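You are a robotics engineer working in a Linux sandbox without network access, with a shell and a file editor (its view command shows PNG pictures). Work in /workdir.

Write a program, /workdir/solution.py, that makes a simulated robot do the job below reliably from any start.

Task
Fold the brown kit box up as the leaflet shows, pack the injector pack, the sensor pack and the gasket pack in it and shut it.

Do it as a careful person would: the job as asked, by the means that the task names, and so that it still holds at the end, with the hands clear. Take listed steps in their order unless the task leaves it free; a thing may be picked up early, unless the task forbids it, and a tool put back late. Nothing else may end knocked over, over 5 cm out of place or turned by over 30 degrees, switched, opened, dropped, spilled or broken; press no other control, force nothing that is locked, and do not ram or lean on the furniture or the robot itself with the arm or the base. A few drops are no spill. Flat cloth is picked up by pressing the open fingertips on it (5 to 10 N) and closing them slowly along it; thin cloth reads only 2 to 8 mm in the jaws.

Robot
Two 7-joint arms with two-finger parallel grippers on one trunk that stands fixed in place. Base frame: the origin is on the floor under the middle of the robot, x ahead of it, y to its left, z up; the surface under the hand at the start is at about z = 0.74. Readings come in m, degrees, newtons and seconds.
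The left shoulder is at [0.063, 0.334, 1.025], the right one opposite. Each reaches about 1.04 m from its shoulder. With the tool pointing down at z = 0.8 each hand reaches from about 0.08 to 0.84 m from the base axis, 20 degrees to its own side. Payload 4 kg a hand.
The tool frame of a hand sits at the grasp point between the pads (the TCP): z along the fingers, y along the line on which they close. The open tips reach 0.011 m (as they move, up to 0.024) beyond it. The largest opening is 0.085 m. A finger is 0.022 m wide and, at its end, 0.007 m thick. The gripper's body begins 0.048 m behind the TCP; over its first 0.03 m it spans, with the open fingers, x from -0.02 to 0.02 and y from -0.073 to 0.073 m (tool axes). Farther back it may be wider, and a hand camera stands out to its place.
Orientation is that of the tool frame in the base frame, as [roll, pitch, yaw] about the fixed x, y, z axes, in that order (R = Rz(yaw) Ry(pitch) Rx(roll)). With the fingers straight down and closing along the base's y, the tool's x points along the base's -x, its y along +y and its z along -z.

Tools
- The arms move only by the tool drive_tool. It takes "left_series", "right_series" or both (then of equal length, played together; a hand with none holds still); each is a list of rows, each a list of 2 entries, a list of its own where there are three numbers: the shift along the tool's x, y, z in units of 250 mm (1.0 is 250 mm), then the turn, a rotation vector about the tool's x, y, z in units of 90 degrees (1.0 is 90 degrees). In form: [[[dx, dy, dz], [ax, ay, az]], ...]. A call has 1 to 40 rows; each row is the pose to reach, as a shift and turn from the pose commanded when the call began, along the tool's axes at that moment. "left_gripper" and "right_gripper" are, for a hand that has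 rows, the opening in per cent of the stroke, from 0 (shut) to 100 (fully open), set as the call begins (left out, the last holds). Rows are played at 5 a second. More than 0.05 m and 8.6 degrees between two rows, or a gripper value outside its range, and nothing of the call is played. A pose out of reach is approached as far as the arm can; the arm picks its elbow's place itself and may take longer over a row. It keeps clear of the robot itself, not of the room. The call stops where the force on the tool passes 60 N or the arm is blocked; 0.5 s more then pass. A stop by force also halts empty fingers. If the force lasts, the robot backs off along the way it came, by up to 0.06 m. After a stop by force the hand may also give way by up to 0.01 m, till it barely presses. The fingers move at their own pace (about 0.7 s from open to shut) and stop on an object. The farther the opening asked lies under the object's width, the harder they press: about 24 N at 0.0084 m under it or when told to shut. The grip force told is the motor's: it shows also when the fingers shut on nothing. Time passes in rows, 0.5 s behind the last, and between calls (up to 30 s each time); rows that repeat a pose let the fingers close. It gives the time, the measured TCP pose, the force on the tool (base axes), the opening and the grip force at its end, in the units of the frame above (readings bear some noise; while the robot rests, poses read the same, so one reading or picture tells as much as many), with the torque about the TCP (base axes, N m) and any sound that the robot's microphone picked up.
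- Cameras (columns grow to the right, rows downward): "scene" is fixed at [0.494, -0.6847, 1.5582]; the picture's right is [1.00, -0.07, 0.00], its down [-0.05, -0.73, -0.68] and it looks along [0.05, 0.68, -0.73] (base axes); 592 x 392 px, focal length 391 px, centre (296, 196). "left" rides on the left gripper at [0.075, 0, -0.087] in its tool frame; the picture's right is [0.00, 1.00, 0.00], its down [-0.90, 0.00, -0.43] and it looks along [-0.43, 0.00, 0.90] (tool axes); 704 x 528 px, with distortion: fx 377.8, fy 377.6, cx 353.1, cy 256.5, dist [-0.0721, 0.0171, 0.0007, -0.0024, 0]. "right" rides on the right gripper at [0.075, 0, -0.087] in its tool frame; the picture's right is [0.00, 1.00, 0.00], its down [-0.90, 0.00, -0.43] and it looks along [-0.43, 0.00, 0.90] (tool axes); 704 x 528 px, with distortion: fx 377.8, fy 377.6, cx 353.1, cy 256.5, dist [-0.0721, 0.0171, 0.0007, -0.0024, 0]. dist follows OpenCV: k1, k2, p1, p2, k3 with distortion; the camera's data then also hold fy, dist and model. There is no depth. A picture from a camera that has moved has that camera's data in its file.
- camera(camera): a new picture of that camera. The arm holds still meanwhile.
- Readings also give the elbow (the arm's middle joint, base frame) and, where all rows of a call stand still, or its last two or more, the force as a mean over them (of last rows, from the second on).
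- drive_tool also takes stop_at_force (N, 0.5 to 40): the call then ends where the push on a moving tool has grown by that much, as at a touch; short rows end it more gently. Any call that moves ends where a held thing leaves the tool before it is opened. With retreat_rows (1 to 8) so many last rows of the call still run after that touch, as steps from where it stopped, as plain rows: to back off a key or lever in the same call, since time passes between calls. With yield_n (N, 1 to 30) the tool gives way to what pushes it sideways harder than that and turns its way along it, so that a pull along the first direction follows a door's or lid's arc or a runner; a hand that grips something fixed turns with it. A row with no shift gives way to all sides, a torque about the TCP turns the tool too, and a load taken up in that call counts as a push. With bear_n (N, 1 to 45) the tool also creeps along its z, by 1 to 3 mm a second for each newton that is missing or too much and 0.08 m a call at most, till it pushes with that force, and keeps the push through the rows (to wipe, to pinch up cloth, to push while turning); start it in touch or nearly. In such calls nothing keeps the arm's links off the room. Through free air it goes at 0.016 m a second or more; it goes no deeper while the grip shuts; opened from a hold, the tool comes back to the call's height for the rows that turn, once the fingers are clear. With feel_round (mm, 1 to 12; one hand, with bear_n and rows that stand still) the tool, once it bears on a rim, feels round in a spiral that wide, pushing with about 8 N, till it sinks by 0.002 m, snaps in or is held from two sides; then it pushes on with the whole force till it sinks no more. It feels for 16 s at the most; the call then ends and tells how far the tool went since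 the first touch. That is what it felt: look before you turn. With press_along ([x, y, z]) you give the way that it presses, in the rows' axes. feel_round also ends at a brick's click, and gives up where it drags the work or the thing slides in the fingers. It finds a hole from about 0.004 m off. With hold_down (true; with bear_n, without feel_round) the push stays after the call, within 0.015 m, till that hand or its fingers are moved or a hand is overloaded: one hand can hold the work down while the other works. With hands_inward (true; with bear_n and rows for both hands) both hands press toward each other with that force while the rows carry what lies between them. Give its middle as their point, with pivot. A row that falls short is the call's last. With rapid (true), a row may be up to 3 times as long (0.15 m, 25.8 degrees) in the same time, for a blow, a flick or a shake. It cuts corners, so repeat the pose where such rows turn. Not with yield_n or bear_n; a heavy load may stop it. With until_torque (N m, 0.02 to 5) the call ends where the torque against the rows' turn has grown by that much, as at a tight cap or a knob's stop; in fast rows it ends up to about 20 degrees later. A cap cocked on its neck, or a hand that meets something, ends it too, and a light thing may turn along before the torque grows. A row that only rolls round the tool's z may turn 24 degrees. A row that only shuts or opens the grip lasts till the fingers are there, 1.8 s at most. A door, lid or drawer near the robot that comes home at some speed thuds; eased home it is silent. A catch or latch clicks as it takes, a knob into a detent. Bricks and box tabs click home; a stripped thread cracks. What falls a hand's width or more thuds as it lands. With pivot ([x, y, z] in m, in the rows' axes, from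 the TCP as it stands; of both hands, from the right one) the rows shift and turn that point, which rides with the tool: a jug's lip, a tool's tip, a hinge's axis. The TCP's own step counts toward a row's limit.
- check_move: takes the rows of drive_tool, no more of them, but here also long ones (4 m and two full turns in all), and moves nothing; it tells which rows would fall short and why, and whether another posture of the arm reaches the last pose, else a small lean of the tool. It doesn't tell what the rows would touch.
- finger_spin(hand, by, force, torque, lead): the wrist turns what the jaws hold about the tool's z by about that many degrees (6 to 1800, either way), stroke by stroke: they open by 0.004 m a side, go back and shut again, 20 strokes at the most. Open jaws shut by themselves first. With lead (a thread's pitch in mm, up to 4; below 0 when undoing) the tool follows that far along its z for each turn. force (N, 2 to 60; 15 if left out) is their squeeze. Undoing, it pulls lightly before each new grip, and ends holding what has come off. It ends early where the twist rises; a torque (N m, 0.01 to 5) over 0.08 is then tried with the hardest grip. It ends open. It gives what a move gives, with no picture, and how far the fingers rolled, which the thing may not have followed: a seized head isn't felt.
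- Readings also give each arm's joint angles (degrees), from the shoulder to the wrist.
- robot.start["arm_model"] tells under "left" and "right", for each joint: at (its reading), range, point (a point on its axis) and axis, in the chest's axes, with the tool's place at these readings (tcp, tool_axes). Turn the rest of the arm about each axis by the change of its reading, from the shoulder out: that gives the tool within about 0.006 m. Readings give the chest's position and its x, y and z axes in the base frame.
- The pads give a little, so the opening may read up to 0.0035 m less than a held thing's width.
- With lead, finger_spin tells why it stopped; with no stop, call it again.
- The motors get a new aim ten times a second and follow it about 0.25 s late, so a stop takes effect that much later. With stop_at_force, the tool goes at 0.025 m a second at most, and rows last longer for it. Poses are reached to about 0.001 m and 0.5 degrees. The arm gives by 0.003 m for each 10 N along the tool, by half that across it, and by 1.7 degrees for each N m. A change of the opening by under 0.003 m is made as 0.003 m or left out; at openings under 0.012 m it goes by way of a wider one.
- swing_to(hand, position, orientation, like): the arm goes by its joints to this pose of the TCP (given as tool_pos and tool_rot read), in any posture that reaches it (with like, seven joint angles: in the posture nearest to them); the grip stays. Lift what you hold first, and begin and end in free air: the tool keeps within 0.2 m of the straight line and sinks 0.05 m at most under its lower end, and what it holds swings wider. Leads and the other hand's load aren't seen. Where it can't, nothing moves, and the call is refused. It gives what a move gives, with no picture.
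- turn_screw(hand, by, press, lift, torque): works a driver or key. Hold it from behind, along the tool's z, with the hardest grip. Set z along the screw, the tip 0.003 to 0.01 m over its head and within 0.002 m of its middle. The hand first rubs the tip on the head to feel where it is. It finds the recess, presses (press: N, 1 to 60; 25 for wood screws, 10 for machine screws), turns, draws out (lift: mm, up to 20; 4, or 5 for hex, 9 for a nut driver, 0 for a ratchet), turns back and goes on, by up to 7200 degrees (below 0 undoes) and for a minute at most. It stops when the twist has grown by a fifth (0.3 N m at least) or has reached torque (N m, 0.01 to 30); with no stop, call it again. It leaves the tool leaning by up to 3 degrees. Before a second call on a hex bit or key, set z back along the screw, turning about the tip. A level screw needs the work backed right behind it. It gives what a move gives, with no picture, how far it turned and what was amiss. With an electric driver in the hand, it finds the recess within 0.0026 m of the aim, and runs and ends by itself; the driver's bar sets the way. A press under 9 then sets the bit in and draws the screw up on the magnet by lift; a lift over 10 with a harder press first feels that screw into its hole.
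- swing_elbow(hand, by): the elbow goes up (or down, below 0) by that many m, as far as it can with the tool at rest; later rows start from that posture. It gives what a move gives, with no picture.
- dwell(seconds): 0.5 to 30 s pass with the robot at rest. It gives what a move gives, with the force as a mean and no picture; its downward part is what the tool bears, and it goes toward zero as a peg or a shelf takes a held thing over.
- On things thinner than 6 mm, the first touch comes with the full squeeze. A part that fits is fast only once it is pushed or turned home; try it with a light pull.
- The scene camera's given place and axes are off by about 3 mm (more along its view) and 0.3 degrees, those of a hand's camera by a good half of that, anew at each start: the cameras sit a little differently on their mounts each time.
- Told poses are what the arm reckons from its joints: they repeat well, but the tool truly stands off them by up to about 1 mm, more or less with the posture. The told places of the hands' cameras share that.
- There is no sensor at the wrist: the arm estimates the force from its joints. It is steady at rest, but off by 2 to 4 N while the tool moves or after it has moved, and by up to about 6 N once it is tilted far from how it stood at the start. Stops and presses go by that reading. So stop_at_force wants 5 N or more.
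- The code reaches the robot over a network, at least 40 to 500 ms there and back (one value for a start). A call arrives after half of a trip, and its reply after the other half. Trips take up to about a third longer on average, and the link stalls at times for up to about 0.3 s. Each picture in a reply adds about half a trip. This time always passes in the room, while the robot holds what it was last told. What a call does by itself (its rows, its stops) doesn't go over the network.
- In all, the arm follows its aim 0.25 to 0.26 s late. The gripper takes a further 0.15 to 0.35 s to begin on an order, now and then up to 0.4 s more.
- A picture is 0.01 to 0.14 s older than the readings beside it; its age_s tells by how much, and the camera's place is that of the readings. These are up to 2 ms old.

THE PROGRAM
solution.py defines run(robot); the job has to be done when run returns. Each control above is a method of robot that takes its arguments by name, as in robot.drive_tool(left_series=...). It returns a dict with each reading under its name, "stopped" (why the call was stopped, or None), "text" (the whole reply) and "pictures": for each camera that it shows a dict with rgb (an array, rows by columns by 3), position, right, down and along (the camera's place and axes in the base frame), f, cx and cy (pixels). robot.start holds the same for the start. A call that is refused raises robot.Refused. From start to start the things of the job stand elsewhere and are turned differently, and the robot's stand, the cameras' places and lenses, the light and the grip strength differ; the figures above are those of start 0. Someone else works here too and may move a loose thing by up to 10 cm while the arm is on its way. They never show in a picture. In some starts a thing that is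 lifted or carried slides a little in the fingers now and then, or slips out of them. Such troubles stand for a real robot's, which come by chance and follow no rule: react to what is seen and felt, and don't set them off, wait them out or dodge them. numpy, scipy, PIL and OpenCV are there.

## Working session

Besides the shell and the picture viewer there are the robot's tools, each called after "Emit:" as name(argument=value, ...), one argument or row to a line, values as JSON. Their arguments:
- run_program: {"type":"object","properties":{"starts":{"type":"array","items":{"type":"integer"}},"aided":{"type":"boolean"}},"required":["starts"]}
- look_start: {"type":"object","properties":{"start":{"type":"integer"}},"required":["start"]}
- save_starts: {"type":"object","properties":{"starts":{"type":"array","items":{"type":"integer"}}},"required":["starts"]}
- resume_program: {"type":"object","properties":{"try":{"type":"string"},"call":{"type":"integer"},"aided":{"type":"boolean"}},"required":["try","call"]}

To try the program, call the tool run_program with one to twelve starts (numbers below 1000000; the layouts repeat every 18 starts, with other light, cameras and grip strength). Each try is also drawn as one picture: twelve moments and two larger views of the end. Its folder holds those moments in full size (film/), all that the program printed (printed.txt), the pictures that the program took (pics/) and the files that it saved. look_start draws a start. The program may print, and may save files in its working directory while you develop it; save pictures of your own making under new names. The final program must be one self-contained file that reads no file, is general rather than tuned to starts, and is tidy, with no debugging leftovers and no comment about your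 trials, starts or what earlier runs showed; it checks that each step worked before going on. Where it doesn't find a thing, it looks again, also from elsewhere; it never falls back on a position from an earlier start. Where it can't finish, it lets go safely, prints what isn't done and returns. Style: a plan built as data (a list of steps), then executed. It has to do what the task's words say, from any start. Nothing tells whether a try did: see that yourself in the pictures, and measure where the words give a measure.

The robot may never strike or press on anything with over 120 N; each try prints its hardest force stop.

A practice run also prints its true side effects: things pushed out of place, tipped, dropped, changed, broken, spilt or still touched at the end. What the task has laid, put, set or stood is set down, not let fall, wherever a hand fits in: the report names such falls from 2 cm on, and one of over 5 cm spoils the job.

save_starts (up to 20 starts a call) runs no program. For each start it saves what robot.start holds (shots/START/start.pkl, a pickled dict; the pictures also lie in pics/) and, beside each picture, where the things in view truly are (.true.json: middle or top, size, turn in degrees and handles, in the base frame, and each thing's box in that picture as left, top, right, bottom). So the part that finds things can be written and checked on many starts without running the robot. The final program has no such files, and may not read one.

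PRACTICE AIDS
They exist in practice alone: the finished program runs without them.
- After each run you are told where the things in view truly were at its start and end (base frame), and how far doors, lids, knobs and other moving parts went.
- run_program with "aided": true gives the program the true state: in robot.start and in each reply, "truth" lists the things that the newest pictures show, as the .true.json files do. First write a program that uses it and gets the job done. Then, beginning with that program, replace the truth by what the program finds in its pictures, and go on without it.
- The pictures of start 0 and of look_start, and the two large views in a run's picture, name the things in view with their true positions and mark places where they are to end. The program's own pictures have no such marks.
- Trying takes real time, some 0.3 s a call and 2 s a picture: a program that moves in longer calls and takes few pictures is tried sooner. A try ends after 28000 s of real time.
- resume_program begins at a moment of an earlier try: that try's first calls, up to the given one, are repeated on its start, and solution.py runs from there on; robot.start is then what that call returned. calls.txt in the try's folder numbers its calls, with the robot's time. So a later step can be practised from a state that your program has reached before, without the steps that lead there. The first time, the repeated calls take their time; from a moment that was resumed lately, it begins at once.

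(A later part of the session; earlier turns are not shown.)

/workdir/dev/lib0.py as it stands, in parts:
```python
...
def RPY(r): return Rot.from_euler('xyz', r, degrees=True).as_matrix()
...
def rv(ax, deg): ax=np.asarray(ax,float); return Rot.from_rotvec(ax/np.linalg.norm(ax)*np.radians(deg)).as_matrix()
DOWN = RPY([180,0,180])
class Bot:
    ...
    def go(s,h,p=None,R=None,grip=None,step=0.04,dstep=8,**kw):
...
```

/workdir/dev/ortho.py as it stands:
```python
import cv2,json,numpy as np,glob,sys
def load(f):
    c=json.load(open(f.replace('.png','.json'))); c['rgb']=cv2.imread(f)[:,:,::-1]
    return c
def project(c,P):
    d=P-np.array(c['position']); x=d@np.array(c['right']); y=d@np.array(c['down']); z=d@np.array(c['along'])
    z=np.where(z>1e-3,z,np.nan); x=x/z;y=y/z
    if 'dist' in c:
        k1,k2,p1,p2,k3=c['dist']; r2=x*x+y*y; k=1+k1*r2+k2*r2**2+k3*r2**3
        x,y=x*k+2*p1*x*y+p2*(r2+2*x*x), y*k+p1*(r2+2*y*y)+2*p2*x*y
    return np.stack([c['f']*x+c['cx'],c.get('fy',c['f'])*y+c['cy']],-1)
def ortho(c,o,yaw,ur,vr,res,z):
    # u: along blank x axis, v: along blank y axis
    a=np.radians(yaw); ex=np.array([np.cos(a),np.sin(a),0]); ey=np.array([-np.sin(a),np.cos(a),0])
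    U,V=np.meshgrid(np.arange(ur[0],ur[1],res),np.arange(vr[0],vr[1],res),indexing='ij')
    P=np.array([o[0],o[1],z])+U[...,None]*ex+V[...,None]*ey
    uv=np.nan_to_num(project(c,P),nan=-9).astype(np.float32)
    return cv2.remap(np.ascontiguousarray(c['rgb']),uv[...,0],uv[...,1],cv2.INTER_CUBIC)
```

View /tmp/o.png

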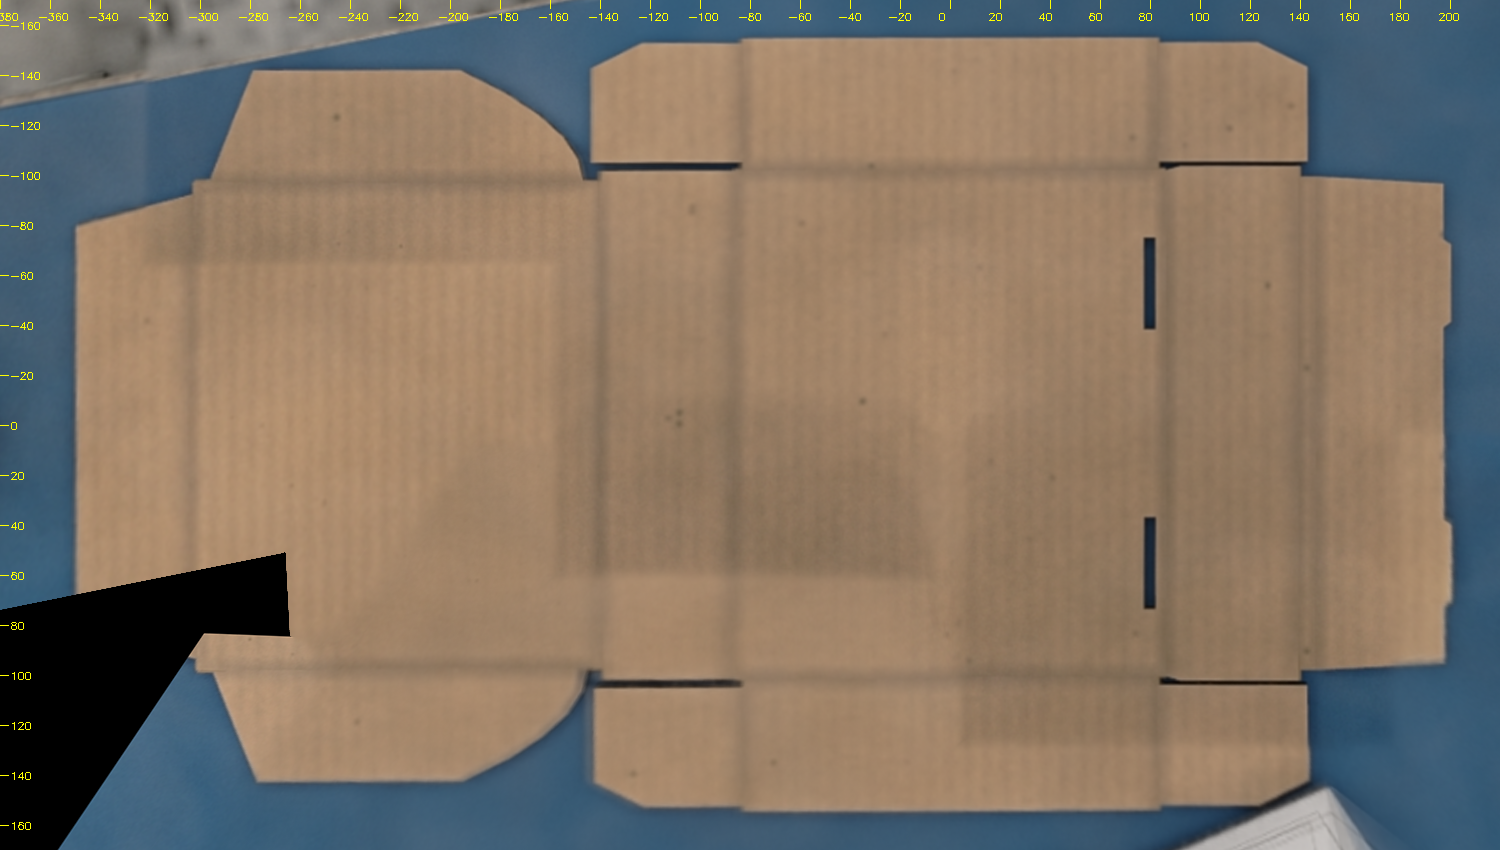

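View /workdir/runs/003_start0/pics/029_right.png

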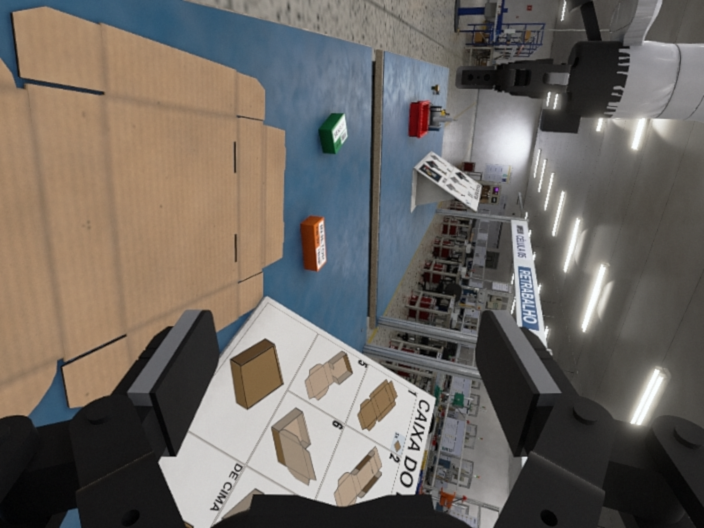

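```bash
cd /workdir; python3 -c "
import importlib
for m in ['mujoco','numba','matplotlib','torch','skimage','trimesh','pybullet','scipy','cv2','PIL']:
    try: print(m, importlib.import_module(m).__version__)
    except Exception as e: print(m,'no')
"; which gcc g++ cc; cat dev/lib0.py - > solution.py <<'EOF'
def run(robot):
    b=Bot(robot)
    r=b.go('right',[0.50,-0.2,1.05])
    r=b.go('left',[0.50,0.15,0.92],DOWN)
    # camera axis horizontal along +y
    R=rv([0,0,1],90)@rv([0,1,0],-64.5)@DOWN
    r=b.go('right',[0.50,-0.12,1.03],R)
    print(r['text'])
    for yaw,g in ((0,100),(90,100),(90,0),(180,0),(135,0)):
        r=b.go('left',None,rv([0,0,1],-yaw)@DOWN,grip=g)
        r=b.go('left')
        print(r['left_tool_pos'],r['left_tool_rot'],r['left_finger_gap'])
        r=robot.camera(camera='right')
        pickle.dump(r,open(f'hand_{yaw}_{g}.pkl','wb'))
EOF
```

```text
mujoco 3.10.0
numba no
matplotlib no
torch no
skimage no
trimesh no
pybullet no
scipy 1.16.1
cv2 4.12.0
PIL 12.3.0which: no gcc in (/usr/local/sbin:/usr/local/bin:/usr/sbin:/usr/bin:/sbin:/bin)
which: no g++ in (/usr/local/sbin:/usr/local/bin:/usr/sbin:/usr/bin:/sbin:/bin)
which: no cc in (/usr/local/sbin:/usr/local/bin:/usr/sbin:/usr/bin:/sbin:/bin)
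```

Emit:
run_program(
  starts=[0],
)

```text
start 0: the program ran to its end; ended at 28 s after 18 calls; force stops 0; side effects: none; picture: runs/004_start0/film.png
truly, at the start (base frame, m): brown kit box middle [0.599, 0.087, 0.741], turned 169.0 degrees; injector pack middle [0.742, 0.354, 0.753], turned 3.0 degrees; brown kit box inside top [0.599, 0.085, 0.743], turned 169.0 degrees; sensor pack middle [0.564, 0.455, 0.753], turned 111.0 degrees; gasket pack middle [0.533, -0.337, 0.75], turned -41.0 degrees; brown kit box right back ear middle [0.453, 0.0, 0.741], turned to 0.0 degrees (shut 90.0, open 0.0); brown kit box right lid wing middle [0.442, -0.112, 0.741], turned to 0.0 degrees (shut 90.0, open 0.0); brown kit box back wall middle [0.578, -0.025, 0.741], turned to -0.0 degrees (shut 90.0, open 0.0); brown kit box lid middle [0.558, -0.131, 0.741], turned to 0.0 degrees (shut 90.0, open 0.0); brown kit box right side middle [0.474, 0.111, 0.741], turned to 0.0 degrees (shut 90.0, open 0.0); brown kit box lid flap middle [0.539, -0.232, 0.741], turned to 0.0 degrees (shut 90.0, open 0.0); brown kit box right front ear middle [0.495, 0.221, 0.741], turned to -0.0 degrees (shut 90.0, open 0.0); brown kit box inner wall middle [0.632, 0.256, 0.741], turned to -0.0 degrees (shut 90.0, open 0.0); brown kit box wall top middle [0.626, 0.227, 0.741], turned to -0.0 degrees (shut 90.0, open 0.0); brown kit box left lid wing middle [0.673, -0.156, 0.741], turned to 0.0 degrees (shut 90.0, open 0.0); brown kit box front wall middle [0.621, 0.198, 0.741], turned to -0.0 degrees (shut 90.0, open 0.0)
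truly, at the end (base frame, m): brown kit box middle [0.599, 0.087, 0.741], turned 169.0 degrees; injector pack middle [0.742, 0.354, 0.753], turned 3.0 degrees; brown kit box inside top [0.599, 0.085, 0.743], turned 169.0 degrees; sensor pack middle [0.564, 0.455, 0.753], turned 111.0 degrees; gasket pack middle [0.533, -0.337, 0.75], turned -41.0 degrees; brown kit box right side middle [0.474, 0.111, 0.741], turned to 0.0 degrees (shut 90.0, open 0.0); brown kit box right front ear middle [0.495, 0.221, 0.741], turned to -0.0 degrees (shut 90.0, open 0.0); brown kit box front wall middle [0.621, 0.198, 0.741], turned to -0.0 degrees (shut 90.0, open 0.0); brown kit box wall top middle [0.626, 0.227, 0.741], turned to -0.0 degrees (shut 90.0, open 0.0); brown kit box right back ear middle [0.453, 0.0, 0.741], turned to 0.0 degrees (shut 90.0, open 0.0); brown kit box inner wall middle [0.632, 0.256, 0.741], turned to -0.0 degrees (shut 90.0, open 0.0); brown kit box back wall middle [0.578, -0.025, 0.741], turned to -0.0 degrees (shut 90.0, open 0.0); brown kit box lid middle [0.558, -0.131, 0.741], turned to 0.0 degrees (shut 90.0, open 0.0); brown kit box right lid wing middle [0.442, -0.112, 0.741], turned to 0.0 degrees (shut 90.0, open 0.0); brown kit box left side middle [0.725, 0.062, 0.741], turned to 0.0 degrees (shut 90.0, open 0.0); brown kit box left front ear middle [0.746, 0.173, 0.741], turned to -0.0 degrees (shut 90.0, open 0.0)
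truly, parts that move: brown kit box right back ear turns from 90 (shut) to 0 (open) degrees: 0 at the start, 0 to 0 on the way, 0 at the end; brown kit box right lid wing turns from 90 (shut) to 0 (open) degrees: 0 at the start, 0 to 0 on the way, 0 at the end; brown kit box back wall turns from 90 (shut) to 0 (open) degrees: -0 at the start, -0 to -0 on the way, -0 at the end; brown kit box lid turns from 90 (shut) to 0 (open) degrees: 0 at the start, 0 to 0 on the way, 0 at the end; brown kit box right side turns from 90 (shut) to 0 (open) degrees: 0 at the start, 0 to 0 on the way, 0 at the end; brown kit box lid flap turns from 90 (shut) to 0 (open) degrees: 0 at the start, 0 to 0 on the way, 0 at the end; brown kit box right front ear turns from 90 (shut) to 0 (open) degrees: -0 at the start, -0 to -0 on the way, -0 at the end; brown kit box inner wall turns from 90 (shut) to 0 (open) degrees: -0 at the start, -0 to -0 on the way, -0 at the end
time: 8.4
left_tool_pos: [0.5, 0.1504, 0.92]
left_tool_rot: [-180.0, 0.1, 180.0]
left_wrist_force: [1.3, 0.5, 0.9]
left_moment: [-0.08, 0.21, -0.01]
left_finger_gap: 0.0853
left_finger_force: 0.0
left_joint angles: [59.0, 40.4, 62.4, 93.3, -37.8, 69.8, -168.5]
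left_elbow: [0.2108, 0.0969, 1.341]
right_tool_pos: [0.5003, -0.1316, 1.0322]
right_tool_rot: [168.8, 56.5, -111.0]
right_wrist_force: [-0.2, -0.9, 2.2]
right_moment: [-0.02, 0.03, -0.16]
right_finger_gap: 0.0853
right_finger_force: 0.1
right_joint angles: [-8.9, 109.3, -174.6, 106.8, 91.8, 117.6, 175.5]
right_elbow: [0.45, -0.4089, 0.8861]
right hand out of reach, approached as far as the arm can: row 13 (row 13: joint 3, 6, 7 at its end (1 is at the shoulder); short by 0.006 m and 7.0 degrees)
right joints allow a turn about the tool's z of: [350.0, 0.0]
chest position: [-0.0, -0.0001, 1.0246]
chest axes: [[1.0, 0.0001, 0.0], [-0.0001, 1.0, 0.0], [0.0, 0.0, 1.0]]
[0.5, 0.1503, 0.92] [-180.0, 0.1, 180.0] 0.0853
[0.4996, 0.1502, 0.92] [-179.8, -0.1, 89.9] 0.0853
[0.4996, 0.1502, 0.9199] [-179.8, -0.1, 89.9] 0.0
[0.5003, 0.1507, 0.92] [-180.0, 0.0, 0.1] 0.0
[0.4995, 0.15, 0.92] [179.8, 0.0, 45.0] 0.0
```

```bash
cd /workdir; ls runs/004_start0 runs/004_start0/pics; python3 -c "
import cv2,numpy as np,glob
fs=sorted(glob.glob('runs/004_start0/pics/*_right.png'))[1:]
ims=[cv2.imread(f)[::-1,::-1] for f in fs[:4]]
ims=[(255*(i/255.)**0.6).astype(np.uint8) for i in ims]
cv2.imwrite('/tmp/a.png',np.vstack([np.hstack(ims[:2]),np.hstack(ims[2:])]))
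"
```

```text
runs/004_start0:
calls.txt
film
film.png
hand_0_100.pkl
hand_135_0.pkl
hand_180_0.pkl
hand_90_0.pkl
hand_90_100.pkl
pics
printed.txt
solution.py

runs/004_start0/pics:
000_left.json
000_left.png
000_right.json
000_right.png
000_scene.json
000_scene.png
007_right.json
007_right.png
011_right.json
011_right.png
014_right.json
014_right.png
018_right.json
018_right.png
021_right.json
021_right.png
```

View /tmp/a.png

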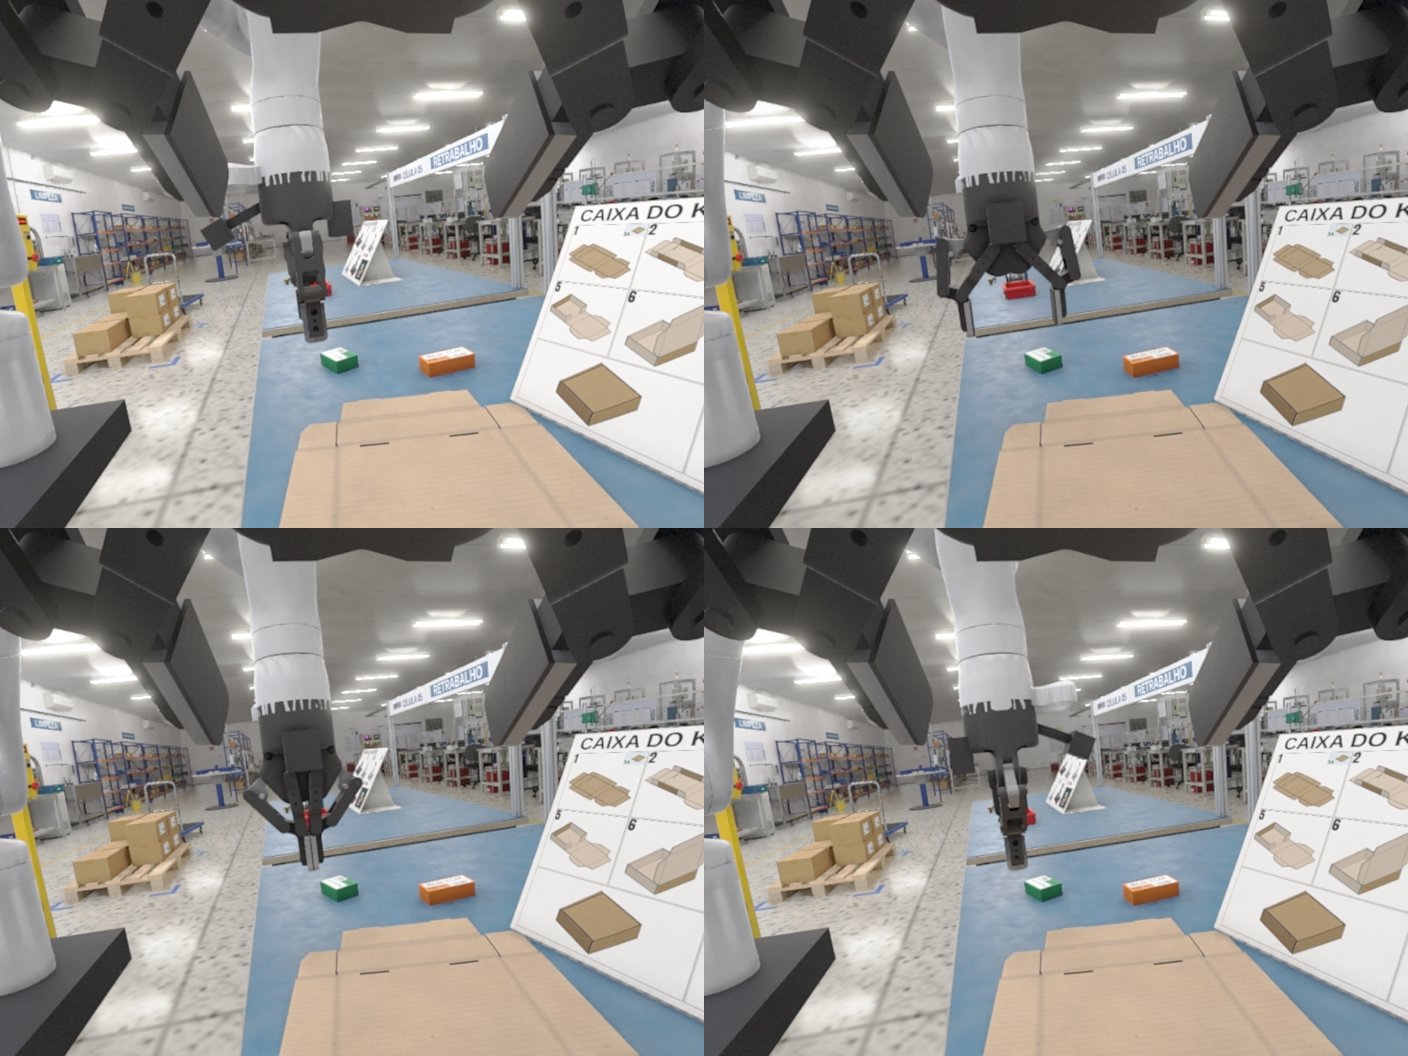

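```bash
cd /workdir; python3 -c "
import sys; sys.path.insert(0,'dev')
from ortho import *; from lib0 import *
out=[]
for n,ax in (('0_100',0),('90_100',1),('90_0',1),('180_0',0)):
    r=pickle.load(open(f'runs/004_start0/hand_{n}.pkl','rb')); c=r['pictures']['right']
    p=np.array(r['left_tool_pos']); R=RPY(r['left_tool_rot'])
    res=0.0004
    Z,A=np.meshgrid(np.arange(-0.22,0.04,res),np.arange(-0.11,0.11,res),indexing='ij')
    P=p+Z[...,None]*R[:,2]+A[...,None]*R[:,ax]
    uv=project(c,P).astype(np.float32)
    im=cv2.remap(c['rgb'],uv[...,0],uv[...,1],cv2.INTER_CUBIC)
    im=np.ascontiguousarray((255*(im/255.)**0.6).astype(np.uint8)[:,:,::-1])
    for k in range(-22,4,2):
        y=int(round((k/100+0.22)/res)); cv2.line(im,(0,y),(im.shape[1],y),(0,255,255) if k==0 else (0,150,150),1); cv2.putText(im,str(k*10),(2,y-2),0,0.35,(0,0,255))
    for k in range(-10,11,2):
        x=int(round((k/100+0.11)/res)); cv2.line(im,(x,0),(x,im.shape[0]),(0,150,150),1); cv2.putText(im,str(k*10),(x+2,645),0,0.35,(0,0,255))
    out.append(im)
cv2.imwrite('/tmp/a.png',np.vstack([np.hstack(out[:2]),np.hstack(out[2:])]))
"
```

```text
Traceback (most recent call last):
  File "<string>", line 7, in <module>
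    p=np.array(r['left_tool_pos']); R=RPY(r['left_tool_rot'])
               ~^^^^^^^^^^^^^^^^^
KeyError: 'left_tool_pos'
```

View /tmp/a.png

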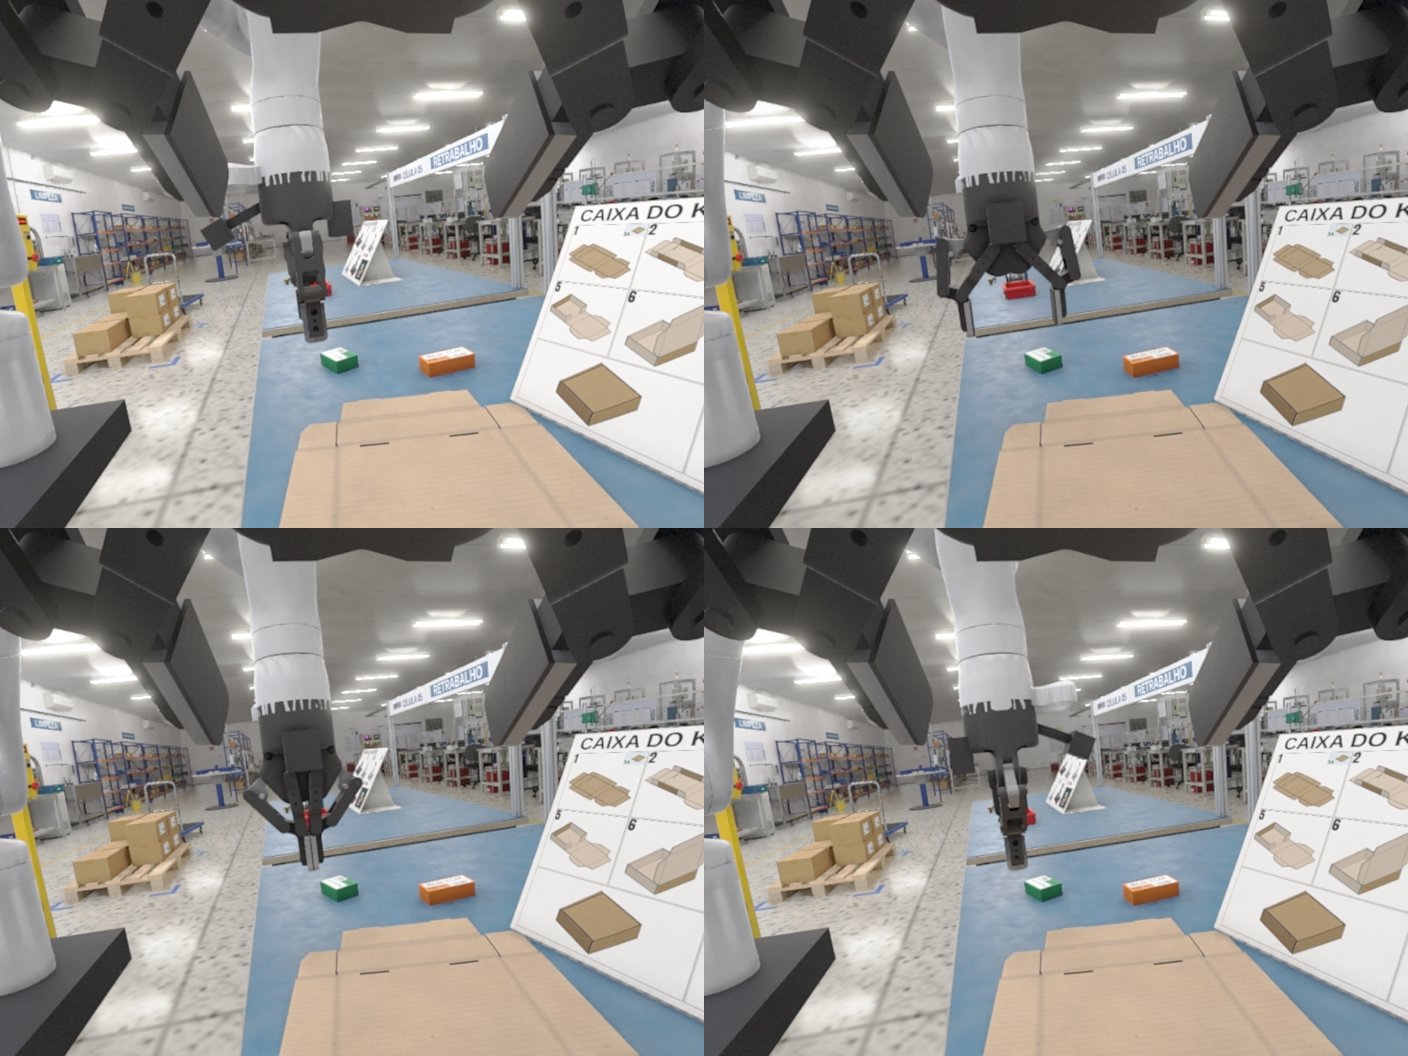

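```bash
cd /workdir; python3 -c "
import sys; sys.path.insert(0,'dev')
from ortho import *; from lib0 import *
out=[]
for n,ax,p,o in (('0_100',0,[0.5, 0.1503, 0.92],[-180.0, 0.1, 180.0]),('90_100',1,[0.4996, 0.1502, 0.92],[-179.8, -0.1, 89.9]),('90_0',1,[0.4996, 0.1502, 0.92],[-179.8, -0.1, 89.9]),('180_0',0,[0.5003, 0.1507, 0.92],[-180.0, 0.0, 0.1])):
    r=pickle.load(open(f'runs/004_start0/hand_{n}.pkl','rb')); c=r['pictures']['right']
    p=np.array(p); R=RPY(o)
    res=0.0004
    Z,A=np.meshgrid(np.arange(-0.22,0.04,res),np.arange(-0.11,0.11,res),indexing='ij')
    P=p+Z[...,None]*R[:,2]+A[...,None]*R[:,ax]
    uv=project(c,P).astype(np.float32)
    im=cv2.remap(c['rgb'],uv[...,0],uv[...,1],cv2.INTER_CUBIC)
    im=np.ascontiguousarray((255*(im/255.)**0.6).astype(np.uint8)[:,:,::-1])
    for k in range(-22,4,2):
        y=int(round((k/100+0.22)/res)); cv2.line(im,(0,y),(im.shape[1],y),(0,255,255) if k==0 else (0,150,150),1); cv2.putText(im,str(k*10),(2,y-2),0,0.35,(0,0,255))
    for k in range(-10,11,2):
        x=int(round((k/100+0.11)/res)); cv2.line(im,(x,0),(x,im.shape[0]),(0,150,150),1); cv2.putText(im,str(k*10),(x+2,645),0,0.35,(0,0,255))
    out.append(im)
print(r.keys())
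cv2.imwrite('/tmp/b.png',np.vstack([np.hstack(out[:2]),np.hstack(out[2:])]))
"
```

```text
dict_keys(['stopped', 'text', 'taken', 'pictures'])
```

View /tmp/b.png

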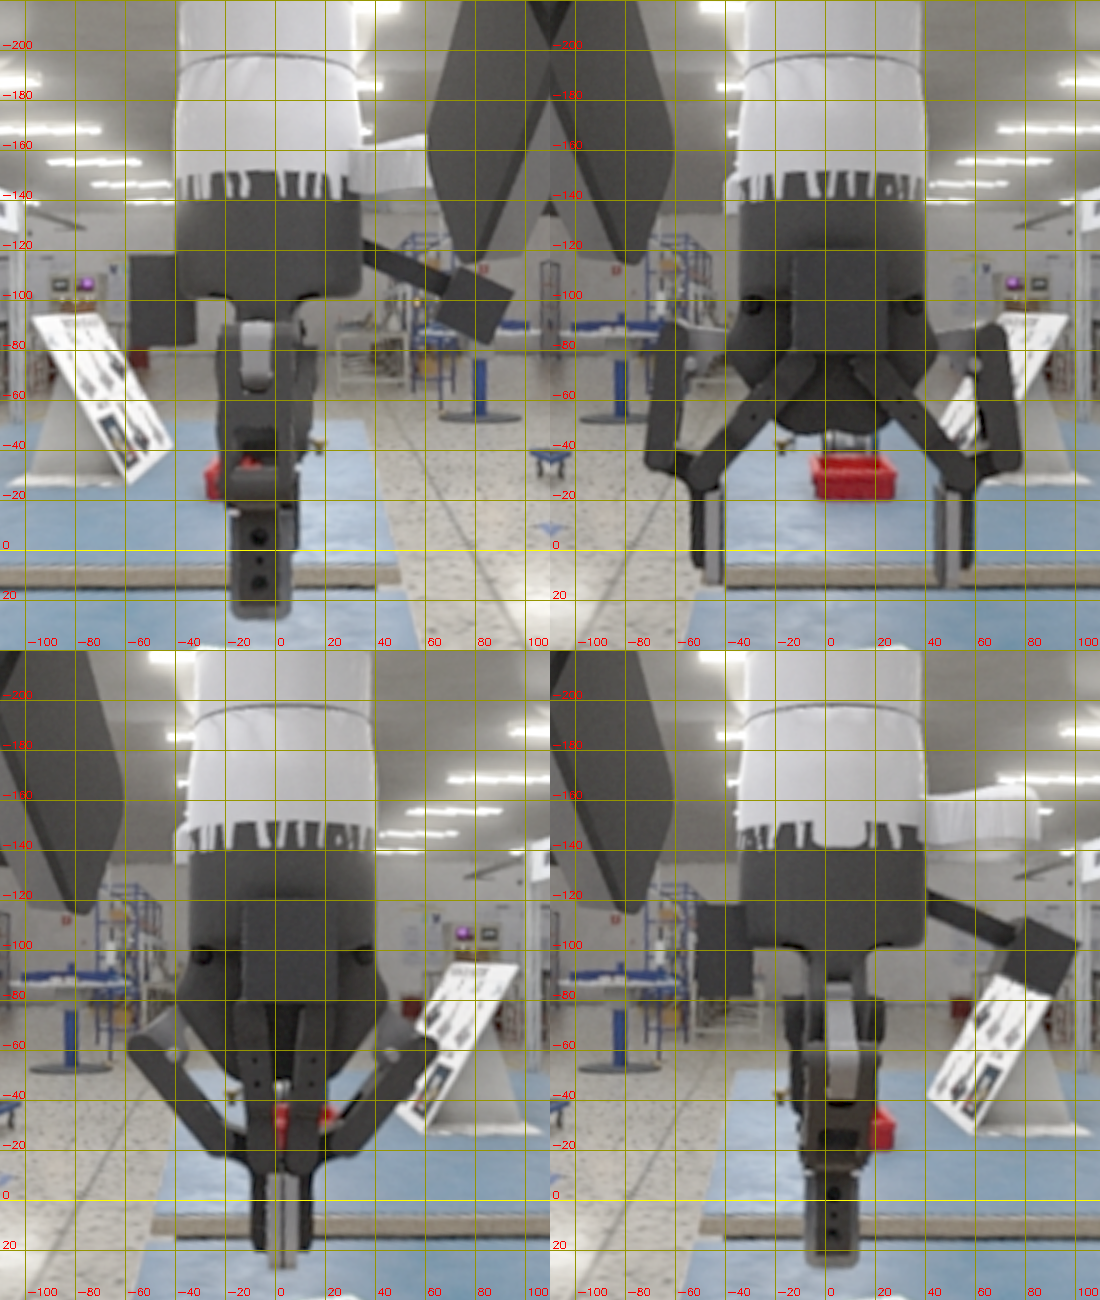

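```bash
cd /workdir; cat > dev/lib1.py <<'EOF'
import numpy as np, cv2, json, pickle
from scipy.spatial.transform import Rotation as Rot
np.set_printoptions(precision=1,suppress=True,linewidth=200)
def RPY(r): return Rot.from_euler('xyz', r, degrees=True).as_matrix()
def rpy(R): return Rot.from_matrix(R).as_euler('xyz', degrees=True)
def rv(ax, deg): ax=np.asarray(ax,float); return Rot.from_rotvec(ax/np.linalg.norm(ax)*np.radians(deg)).as_matrix()
def Rx(a): return rv([1,0,0],a)
def Ry(a): return rv([0,1,0],a)
def Rz(a): return rv([0,0,1],a)
def sind(a): return np.sin(np.radians(a))
def cosd(a): return np.cos(np.radians(a))
DOWN = RPY([180,0,180])
TIP=24.5
HANDS=('left','right')
class Bot:
    """works in mm in the box frame"""
    def __init__(s, robot):
        s.r=robot; s.last=robot.start; s.truth={}
        s.cmd={}
        for h in HANDS: s.sync(h)
        s.o=np.zeros(3); s.B=np.eye(3); s.take(robot.start)
    def take(s,r):
        s.fresh=set()
        for t in r.get('truth',[]): s.truth[t['name'].replace('brown kit box','').strip()]=t; s.fresh.add(t['name'].replace('brown kit box','').strip())
    def frame(s,x=None,y=None,yaw=None):
        if x is None:
            t=s.truth['']; x,y=t['centre'][:2]; yaw=t['yaw']-180
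        s.o=np.array([x,y,0.74])*1000; s.B=Rz(yaw)
    def meas(s,h): return (np.array(s.last[h+'_tool_pos'])*1000,RPY(s.last[h+'_tool_rot']))
    def sync(s,h): s.cmd[h]=s.meas(h)
    def pose(s,p,R,pt=(0,0,TIP)):
        R=s.B@R; return (s.o+s.B@np.asarray(p,float)-R@np.asarray(pt,float),R)
    def where(s,h,pt=(0,0,TIP),cmd=False):
        p,R=s.cmd[h] if cmd else s.meas(h); return s.B.T@(p+R@np.asarray(pt,float)-s.o)
    def force(s,h): return s.B.T@np.array(s.last[h+'_wrist_force'])
    def dense(s,h,way,step,dstep):
        out=[]; p0,R0=s.cmd[h]
        for p,R in way:
            v=Rot.from_matrix(R0.T@R).as_rotvec()
            n=int(max(1,np.ceil(np.linalg.norm(p-p0)/step),np.ceil(np.degrees(np.linalg.norm(v))/dstep)))
            out+=[(p0+(p-p0)*i/n,R0@Rot.from_rotvec(v*i/n).as_matrix()) for i in range(1,n+1)]
            p0,R0=p,R
        return out
    def run(s,left=None,right=None,lg=None,rg=None,step=40,dstep=8,**kw):
        ways={h:s.dense(h,w,step,dstep) for h,w in (('left',left),('right',right)) if w}
        for h,g in (('left',lg),('right',rg)):
            if g is not None and h not in ways: ways[h]=[s.cmd[h]]
        n=max(len(w) for w in ways.values())
        for w in ways.values(): w+=[w[-1]]*(n-len(w))
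        for i in range(0,n,40):
            a={}
            for h,w in ways.items():
                p0,R0=s.cmd[h]
                a[h+'_series']=[[list(R0.T@(p-p0)/250),list(Rot.from_matrix(R0.T@R).as_rotvec()/(np.pi/2))] for p,R in w[i:i+40]]
                g=lg if h=='left' else rg
                if g is not None and i==0: a[h+'_gripper']=g
            s.last=s.r.drive_tool(**a,**kw); s.take(s.last)
            for h,w in ways.items(): s.cmd[h]=w[i:i+40][-1]
            for l in s.last['text'].split('\n'):
                if not any(k in l for k in ('time:','_tool_','_wrist_','_moment','_finger_','_joint a','_elbow','chest','joints allow')): print('  !',l)
            if s.last['stopped']:
                for h in ways: s.sync(h)
                break
        return s.last
    def go(s,h,way,g=None,**kw):
        if isinstance(way,tuple): way=[way]
        return s.run(**{h:way,h[0]+'g':g},**kw)
    def look(s,c):
        r=s.r.camera(camera=c); s.take(r); return r['pictures'][c]
    def ang(s):
        short=lambda k:''.join(w[0] for w in k.split()).upper() if ' ' in k else k
        t=s.truth.get('',{})
        return ' '.join(f"{short(k)}={t['now']:.0f}" for k,t in sorted(s.truth.items()) if 'now' in t and k in s.fresh and abs(t['now'])>0.5)+f" box={s.B.T@(np.array(t['centre'])*1000-s.o)} {t['yaw']} {t['tilt']}"
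    def log(s,tag,hs=HANDS):
        print(tag,' '.join(f"{h[0].upper()} {s.where(h)} F{s.force(h)} g{s.last[h+'_finger_gap']*1000:.0f}" for h in hs),s.ang())
EOF
cat dev/lib1.py - > solution.py <<'EOF'
def run(robot):
    b=Bot(robot); b.frame(); P=b.pose
    Rl=Rx(-20)@DOWN
    Rr=Rz(-90)@DOWN
    b.run(left=[P([30,50,120],Rl)],right=[P([-165,-30,120],Rr)],lg=0,rg=0)
    b.run(left=[P([30,50,12],Rl)],right=[P([-167,-30,8],Rr)])
    b.log('pre')
    for z in (4,3,2,1,0,-1):
        b.go('left',P([30,50,z],Rl)); b.log(f'L z={z}',['left'])
    for z in (2,1,0,-1):
        b.go('right',P([-167,-30,z],Rr)); b.log(f'R z={z}',['right'])
    b.go('right',P([-167,-30,0.8],Rr))
    for u in (-163,-162,-161,-160,-159):
        b.go('right',P([u,-30,0.8],Rr)); b.log(f'R u={u}')
    for a in (3,6,10,15,20,25,30):
        b.go('right',P([-101.5-7-50.5*cosd(a),-30,0.8+53*sind(a)],Rr)); b.log(f'R a={a}')
    b.look('left'); b.look('right'); b.look('scene')
EOF
```

```text
(no output)
```

Emit:
run_program(
  starts=[10],
  aided=true,
)

```text
start 10: the program ran to its end; ended at 23 s after 28 calls; force stops 0; side effects: kit box is still touched; picture: runs/005_start10/film.png
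truly, at the start (base frame, m): brown kit box middle [0.569, 0.06, 0.741], turned -177.0 degrees; injector pack middle [0.703, 0.377, 0.753], turned 29.0 degrees; brown kit box inside top [0.569, 0.058, 0.743], turned -177.0 degrees; sensor pack middle [0.554, 0.41, 0.753], turned -2.0 degrees; gasket pack middle [0.678, -0.412, 0.75], turned -141.0 degrees; brown kit box inner wall middle [0.56, 0.232, 0.741], turned to -0.0 degrees (shut 90.0, open 0.0); brown kit box wall top middle [0.562, 0.203, 0.741], turned to -0.0 degrees (shut 90.0, open 0.0); brown kit box front wall middle [0.563, 0.173, 0.741], turned to -0.0 degrees (shut 90.0, open 0.0); brown kit box right front ear middle [0.435, 0.166, 0.741], turned to -0.0 degrees (shut 90.0, open 0.0); brown kit box right lid wing middle [0.462, -0.17, 0.741], turned to 0.0 degrees (shut 90.0, open 0.0); brown kit box right back ear middle [0.446, -0.059, 0.741], turned to 0.0 degrees (shut 90.0, open 0.0); brown kit box left front ear middle [0.691, 0.179, 0.741], turned to -0.0 degrees (shut 90.0, open 0.0); brown kit box lid middle [0.58, -0.161, 0.741], turned to 0.0 degrees (shut 90.0, open 0.0); brown kit box back wall middle [0.574, -0.053, 0.741], turned to -0.0 degrees (shut 90.0, open 0.0); brown kit box lid flap middle [0.585, -0.264, 0.741], turned to 0.0 degrees (shut 90.0, open 0.0); brown kit box right side middle [0.441, 0.054, 0.741], turned to 0.0 degrees (shut 90.0, open 0.0)
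truly, at the end (base frame, m): brown kit box middle [0.569, 0.06, 0.741], turned -177.0 degrees; injector pack middle [0.703, 0.377, 0.753], turned 29.0 degrees; brown kit box inside top [0.569, 0.058, 0.743], turned -177.0 degrees; sensor pack middle [0.554, 0.41, 0.753], turned -2.0 degrees; gasket pack middle [0.678, -0.412, 0.75], turned -141.0 degrees; brown kit box right side middle [0.441, 0.054, 0.741], turned to -0.0 degrees (shut 90.0, open 0.0); brown kit box front wall middle [0.563, 0.173, 0.741], turned to 0.0 degrees (shut 90.0, open 0.0); brown kit box wall top middle [0.562, 0.203, 0.741], turned to -0.0 degrees (shut 90.0, open 0.0); brown kit box right back ear middle [0.446, -0.059, 0.742], turned to 0.0 degrees (shut 90.0, open 0.0); brown kit box left front ear middle [0.691, 0.179, 0.741], turned to 0.0 degrees (shut 90.0, open 0.0); brown kit box left side middle [0.697, 0.066, 0.741], turned to 0.0 degrees (shut 90.0, open 0.0); brown kit box inner wall middle [0.56, 0.232, 0.741], turned to -0.0 degrees (shut 90.0, open 0.0); brown kit box back wall middle [0.574, -0.053, 0.741], turned to -0.0 degrees (shut 90.0, open 0.0); brown kit box left back ear middle [0.702, -0.046, 0.741], turned to 0.0 degrees (shut 90.0, open 0.0); brown kit box right lid wing middle [0.462, -0.17, 0.741], turned to 0.0 degrees (shut 90.0, open 0.0); brown kit box lid middle [0.58, -0.161, 0.741], turned to 0.0 degrees (shut 90.0, open 0.0)
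truly, parts that move: brown kit box inner wall turns from 90 (shut) to 0 (open) degrees: -0 at the start, -0 to -0 on the way, -0 at the end; brown kit box wall top turns from 90 (shut) to 0 (open) degrees: -0 at the start, -0 to -0 on the way, -0 at the end; brown kit box front wall turns from 90 (shut) to 0 (open) degrees: -0 at the start, -0 to -0 on the way, 0 at the end; brown kit box right front ear turns from 90 (shut) to 0 (open) degrees: -0 at the start, -0 to -0 on the way, 0 at the end; brown kit box right lid wing turns from 90 (shut) to 0 (open) degrees: 0 at the start, 0 to 0 on the way, 0 at the end; brown kit box right back ear turns from 90 (shut) to 0 (open) degrees: 0 at the start, 0 to 0 on the way, 0 at the end; brown kit box left front ear turns from 90 (shut) to 0 (open) degrees: -0 at the start, -0 to -0 on the way, 0 at the end; brown kit box lid turns from 90 (shut) to 0 (open) degrees: 0 at the start, 0 to 0 on the way, 0 at the end
pre L [30.5 50.  12.1] F[-0.  -0.6  0. ] g0 R [-166.8  -29.7    8.4] F[ 1.7 -1.   1.8] g0  box=[0. 0. 1.] -177.0 0
L z=4 L [29.9 50.3  3.9] F[-1.1  1.7 -0.4] g0  box=[0. 0. 1.] -177.0 0
L z=3 L [30.2 50.2  3.3] F[-0.9  0.6  0.1] g0  box=[0. 0. 1.] -177.0 0
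L z=2 L [30.2 50.2  3.2] F[-1.2  1.1  1.7] g0  box=[0. 0. 1.] -177.0 0
L z=1 L [30.2 50.2  2.9] F[-2.   1.   3.5] g0  box=[0. 0. 1.] -177.0 0
L z=0 L [30.2 50.2  2.8] F[-2.4  1.3  5.3] g0  box=[0. 0. 1.] -177.0 0
L z=-1 L [30.2 50.2  2.8] F[-2.3  1.4  5.4] g0  box=[0. 0. 1.] -177.0 0
R z=2 R [-167.1  -29.8    1.6] F[ 1.3 -0.7  2.1] g0  box=[0. 0. 1.] -177.0 0
R z=1 R [-167.   -29.7    0.8] F[ 0.6 -0.8  2.5] g0  box=[0. 0. 1.] -177.0 0
R z=0 R [-167.2  -30.1   -0.2] F[ 0.3 -1.   3.2] g0  box=[0. 0. 1.] -177.0 0
R z=-1 R [-167.4  -29.9   -1. ] F[ 0.9 -1.5  3.5] g0  box=[0. 0. 1.] -177.0 0
R u=-163 L [30.2 50.2  2.8] F[-2.4  1.5  5.3] g0 R [-163.3  -30.1    1.1] F[ 1.2 -0.8  1.8] g0  box=[0. 0. 1.] -177.0 0
R u=-162 L [30.2 50.2  2.8] F[-2.4  1.3  5.2] g0 R [-162.5  -29.8    1. ] F[ 1.5 -1.   1.6] g0  box=[0. 0. 1.] -177.0 0
R u=-161 L [30.2 50.2  2.8] F[-2.5  1.4  5.3] g0 R [-161.4  -29.7    1.1] F[ 1.5 -0.7  1.3] g0  box=[0. 0. 1.] -177.0 0
R u=-160 L [30.2 50.2  2.8] F[-2.3  1.3  5.3] g0 R [-160.7  -30.2    1.1] F[ 0.9 -0.4  1.3] g0  box=[0. 0. 1.] -177.0 0
R u=-159 L [30.3 50.2  2.8] F[-2.3  1.3  5.2] g0 R [-160.   -30.2    1.6] F[ 0.1 -0.4  2.6] g0  box=[0. 0. 1.] -177.0 0
R a=3 L [30.3 50.2  2.8] F[-2.2  1.3  5.2] g0 R [-158.3  -30.6    4. ] F[-0.2 -1.8 -0.8] g0  box=[0. 0. 1.] -177.0 0
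R a=6 L [30.3 50.2  2.8] F[-2.3  1.3  5.3] g0 R [-158.6  -29.5    6.5] F[-0.2 -2.9 -0.3] g0  box=[0. 0. 1.] -177.0 0
R a=10 L [30.3 50.2  2.8] F[-2.3  1.4  5.2] g0 R [-158.3  -30.5   10.1] F[-0.  -2.8  1.4] g0  box=[0. 0. 1.] -177.0 0
R a=15 L [30.3 50.2  2.8] F[-2.4  1.3  5.2] g0 R [-157.2  -30.4   14.5] F[ 1.  -3.4  3.3] g0  box=[0. 0. 1.] -177.0 0
R a=20 L [30.3 50.2  2.8] F[-2.3  1.3  5.2] g0 R [-156.1  -29.9   19.1] F[ 1.6 -0.7  2.7] g0  box=[0. 0. 1.] -177.0 0
R a=25 L [30.3 50.2  2.8] F[-2.3  1.3  5.4] g0 R [-154.1  -30.2   23.2] F[1.  0.1 1.5] g0  box=[0. 0. 1.] -177.0 0
R a=30 L [30.3 50.2  2.8] F[-2.3  1.3  5.2] g0 R [-152.1  -29.4   27.9] F[2.6 0.7 0.6] g0  box=[0. 0. 1.] -177.0 0
```

```bash
cd /workdir; cat dev/lib1.py - > solution.py <<'EOF'
def run(robot):
    b=Bot(robot); b.frame(); P=b.pose
    Rl=Rx(-20)@DOWN
    Rr=Rz(-90)@DOWN
    b.run(left=[P([30,50,120],Rl)],right=[P([-165,-30,120],Rr)],lg=0,rg=0)
    b.run(left=[P([30,50,12],Rl)],right=[P([-167,-30,8],Rr)])
    for z in (0,-3,-6,-9):
        b.go('left',P([30,50,z],Rl)); b.log(f'L z={z}',['left'])
    for z in (0,-2,-4,-6,-8):
        b.go('right',P([-167,-30,z],Rr)); b.log(f'R z={z}',['right'])
    b.go('right',P([-167,-30,4],Rr));b.log(f'R z=4',['right'])
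    b.sync('right')
    z0=-1.2
    b.go('right',P([-167,-30,z0],Rr));b.log(f'R z0',['right'])
    for u in (-163,-161,-159,-157):
        b.go('right',P([u,-30,z0],Rr)); b.log(f'R u={u}',['right'])
    for a in (3,6,10,15,20,30):
        b.go('right',P([-101.5-7-48.5*cosd(a),-30,z0+53*sind(a)],Rr)); b.log(f'R a={a}',['right'])
    b.look('left'); b.look('right')
EOF
```

```text
(no output)
```

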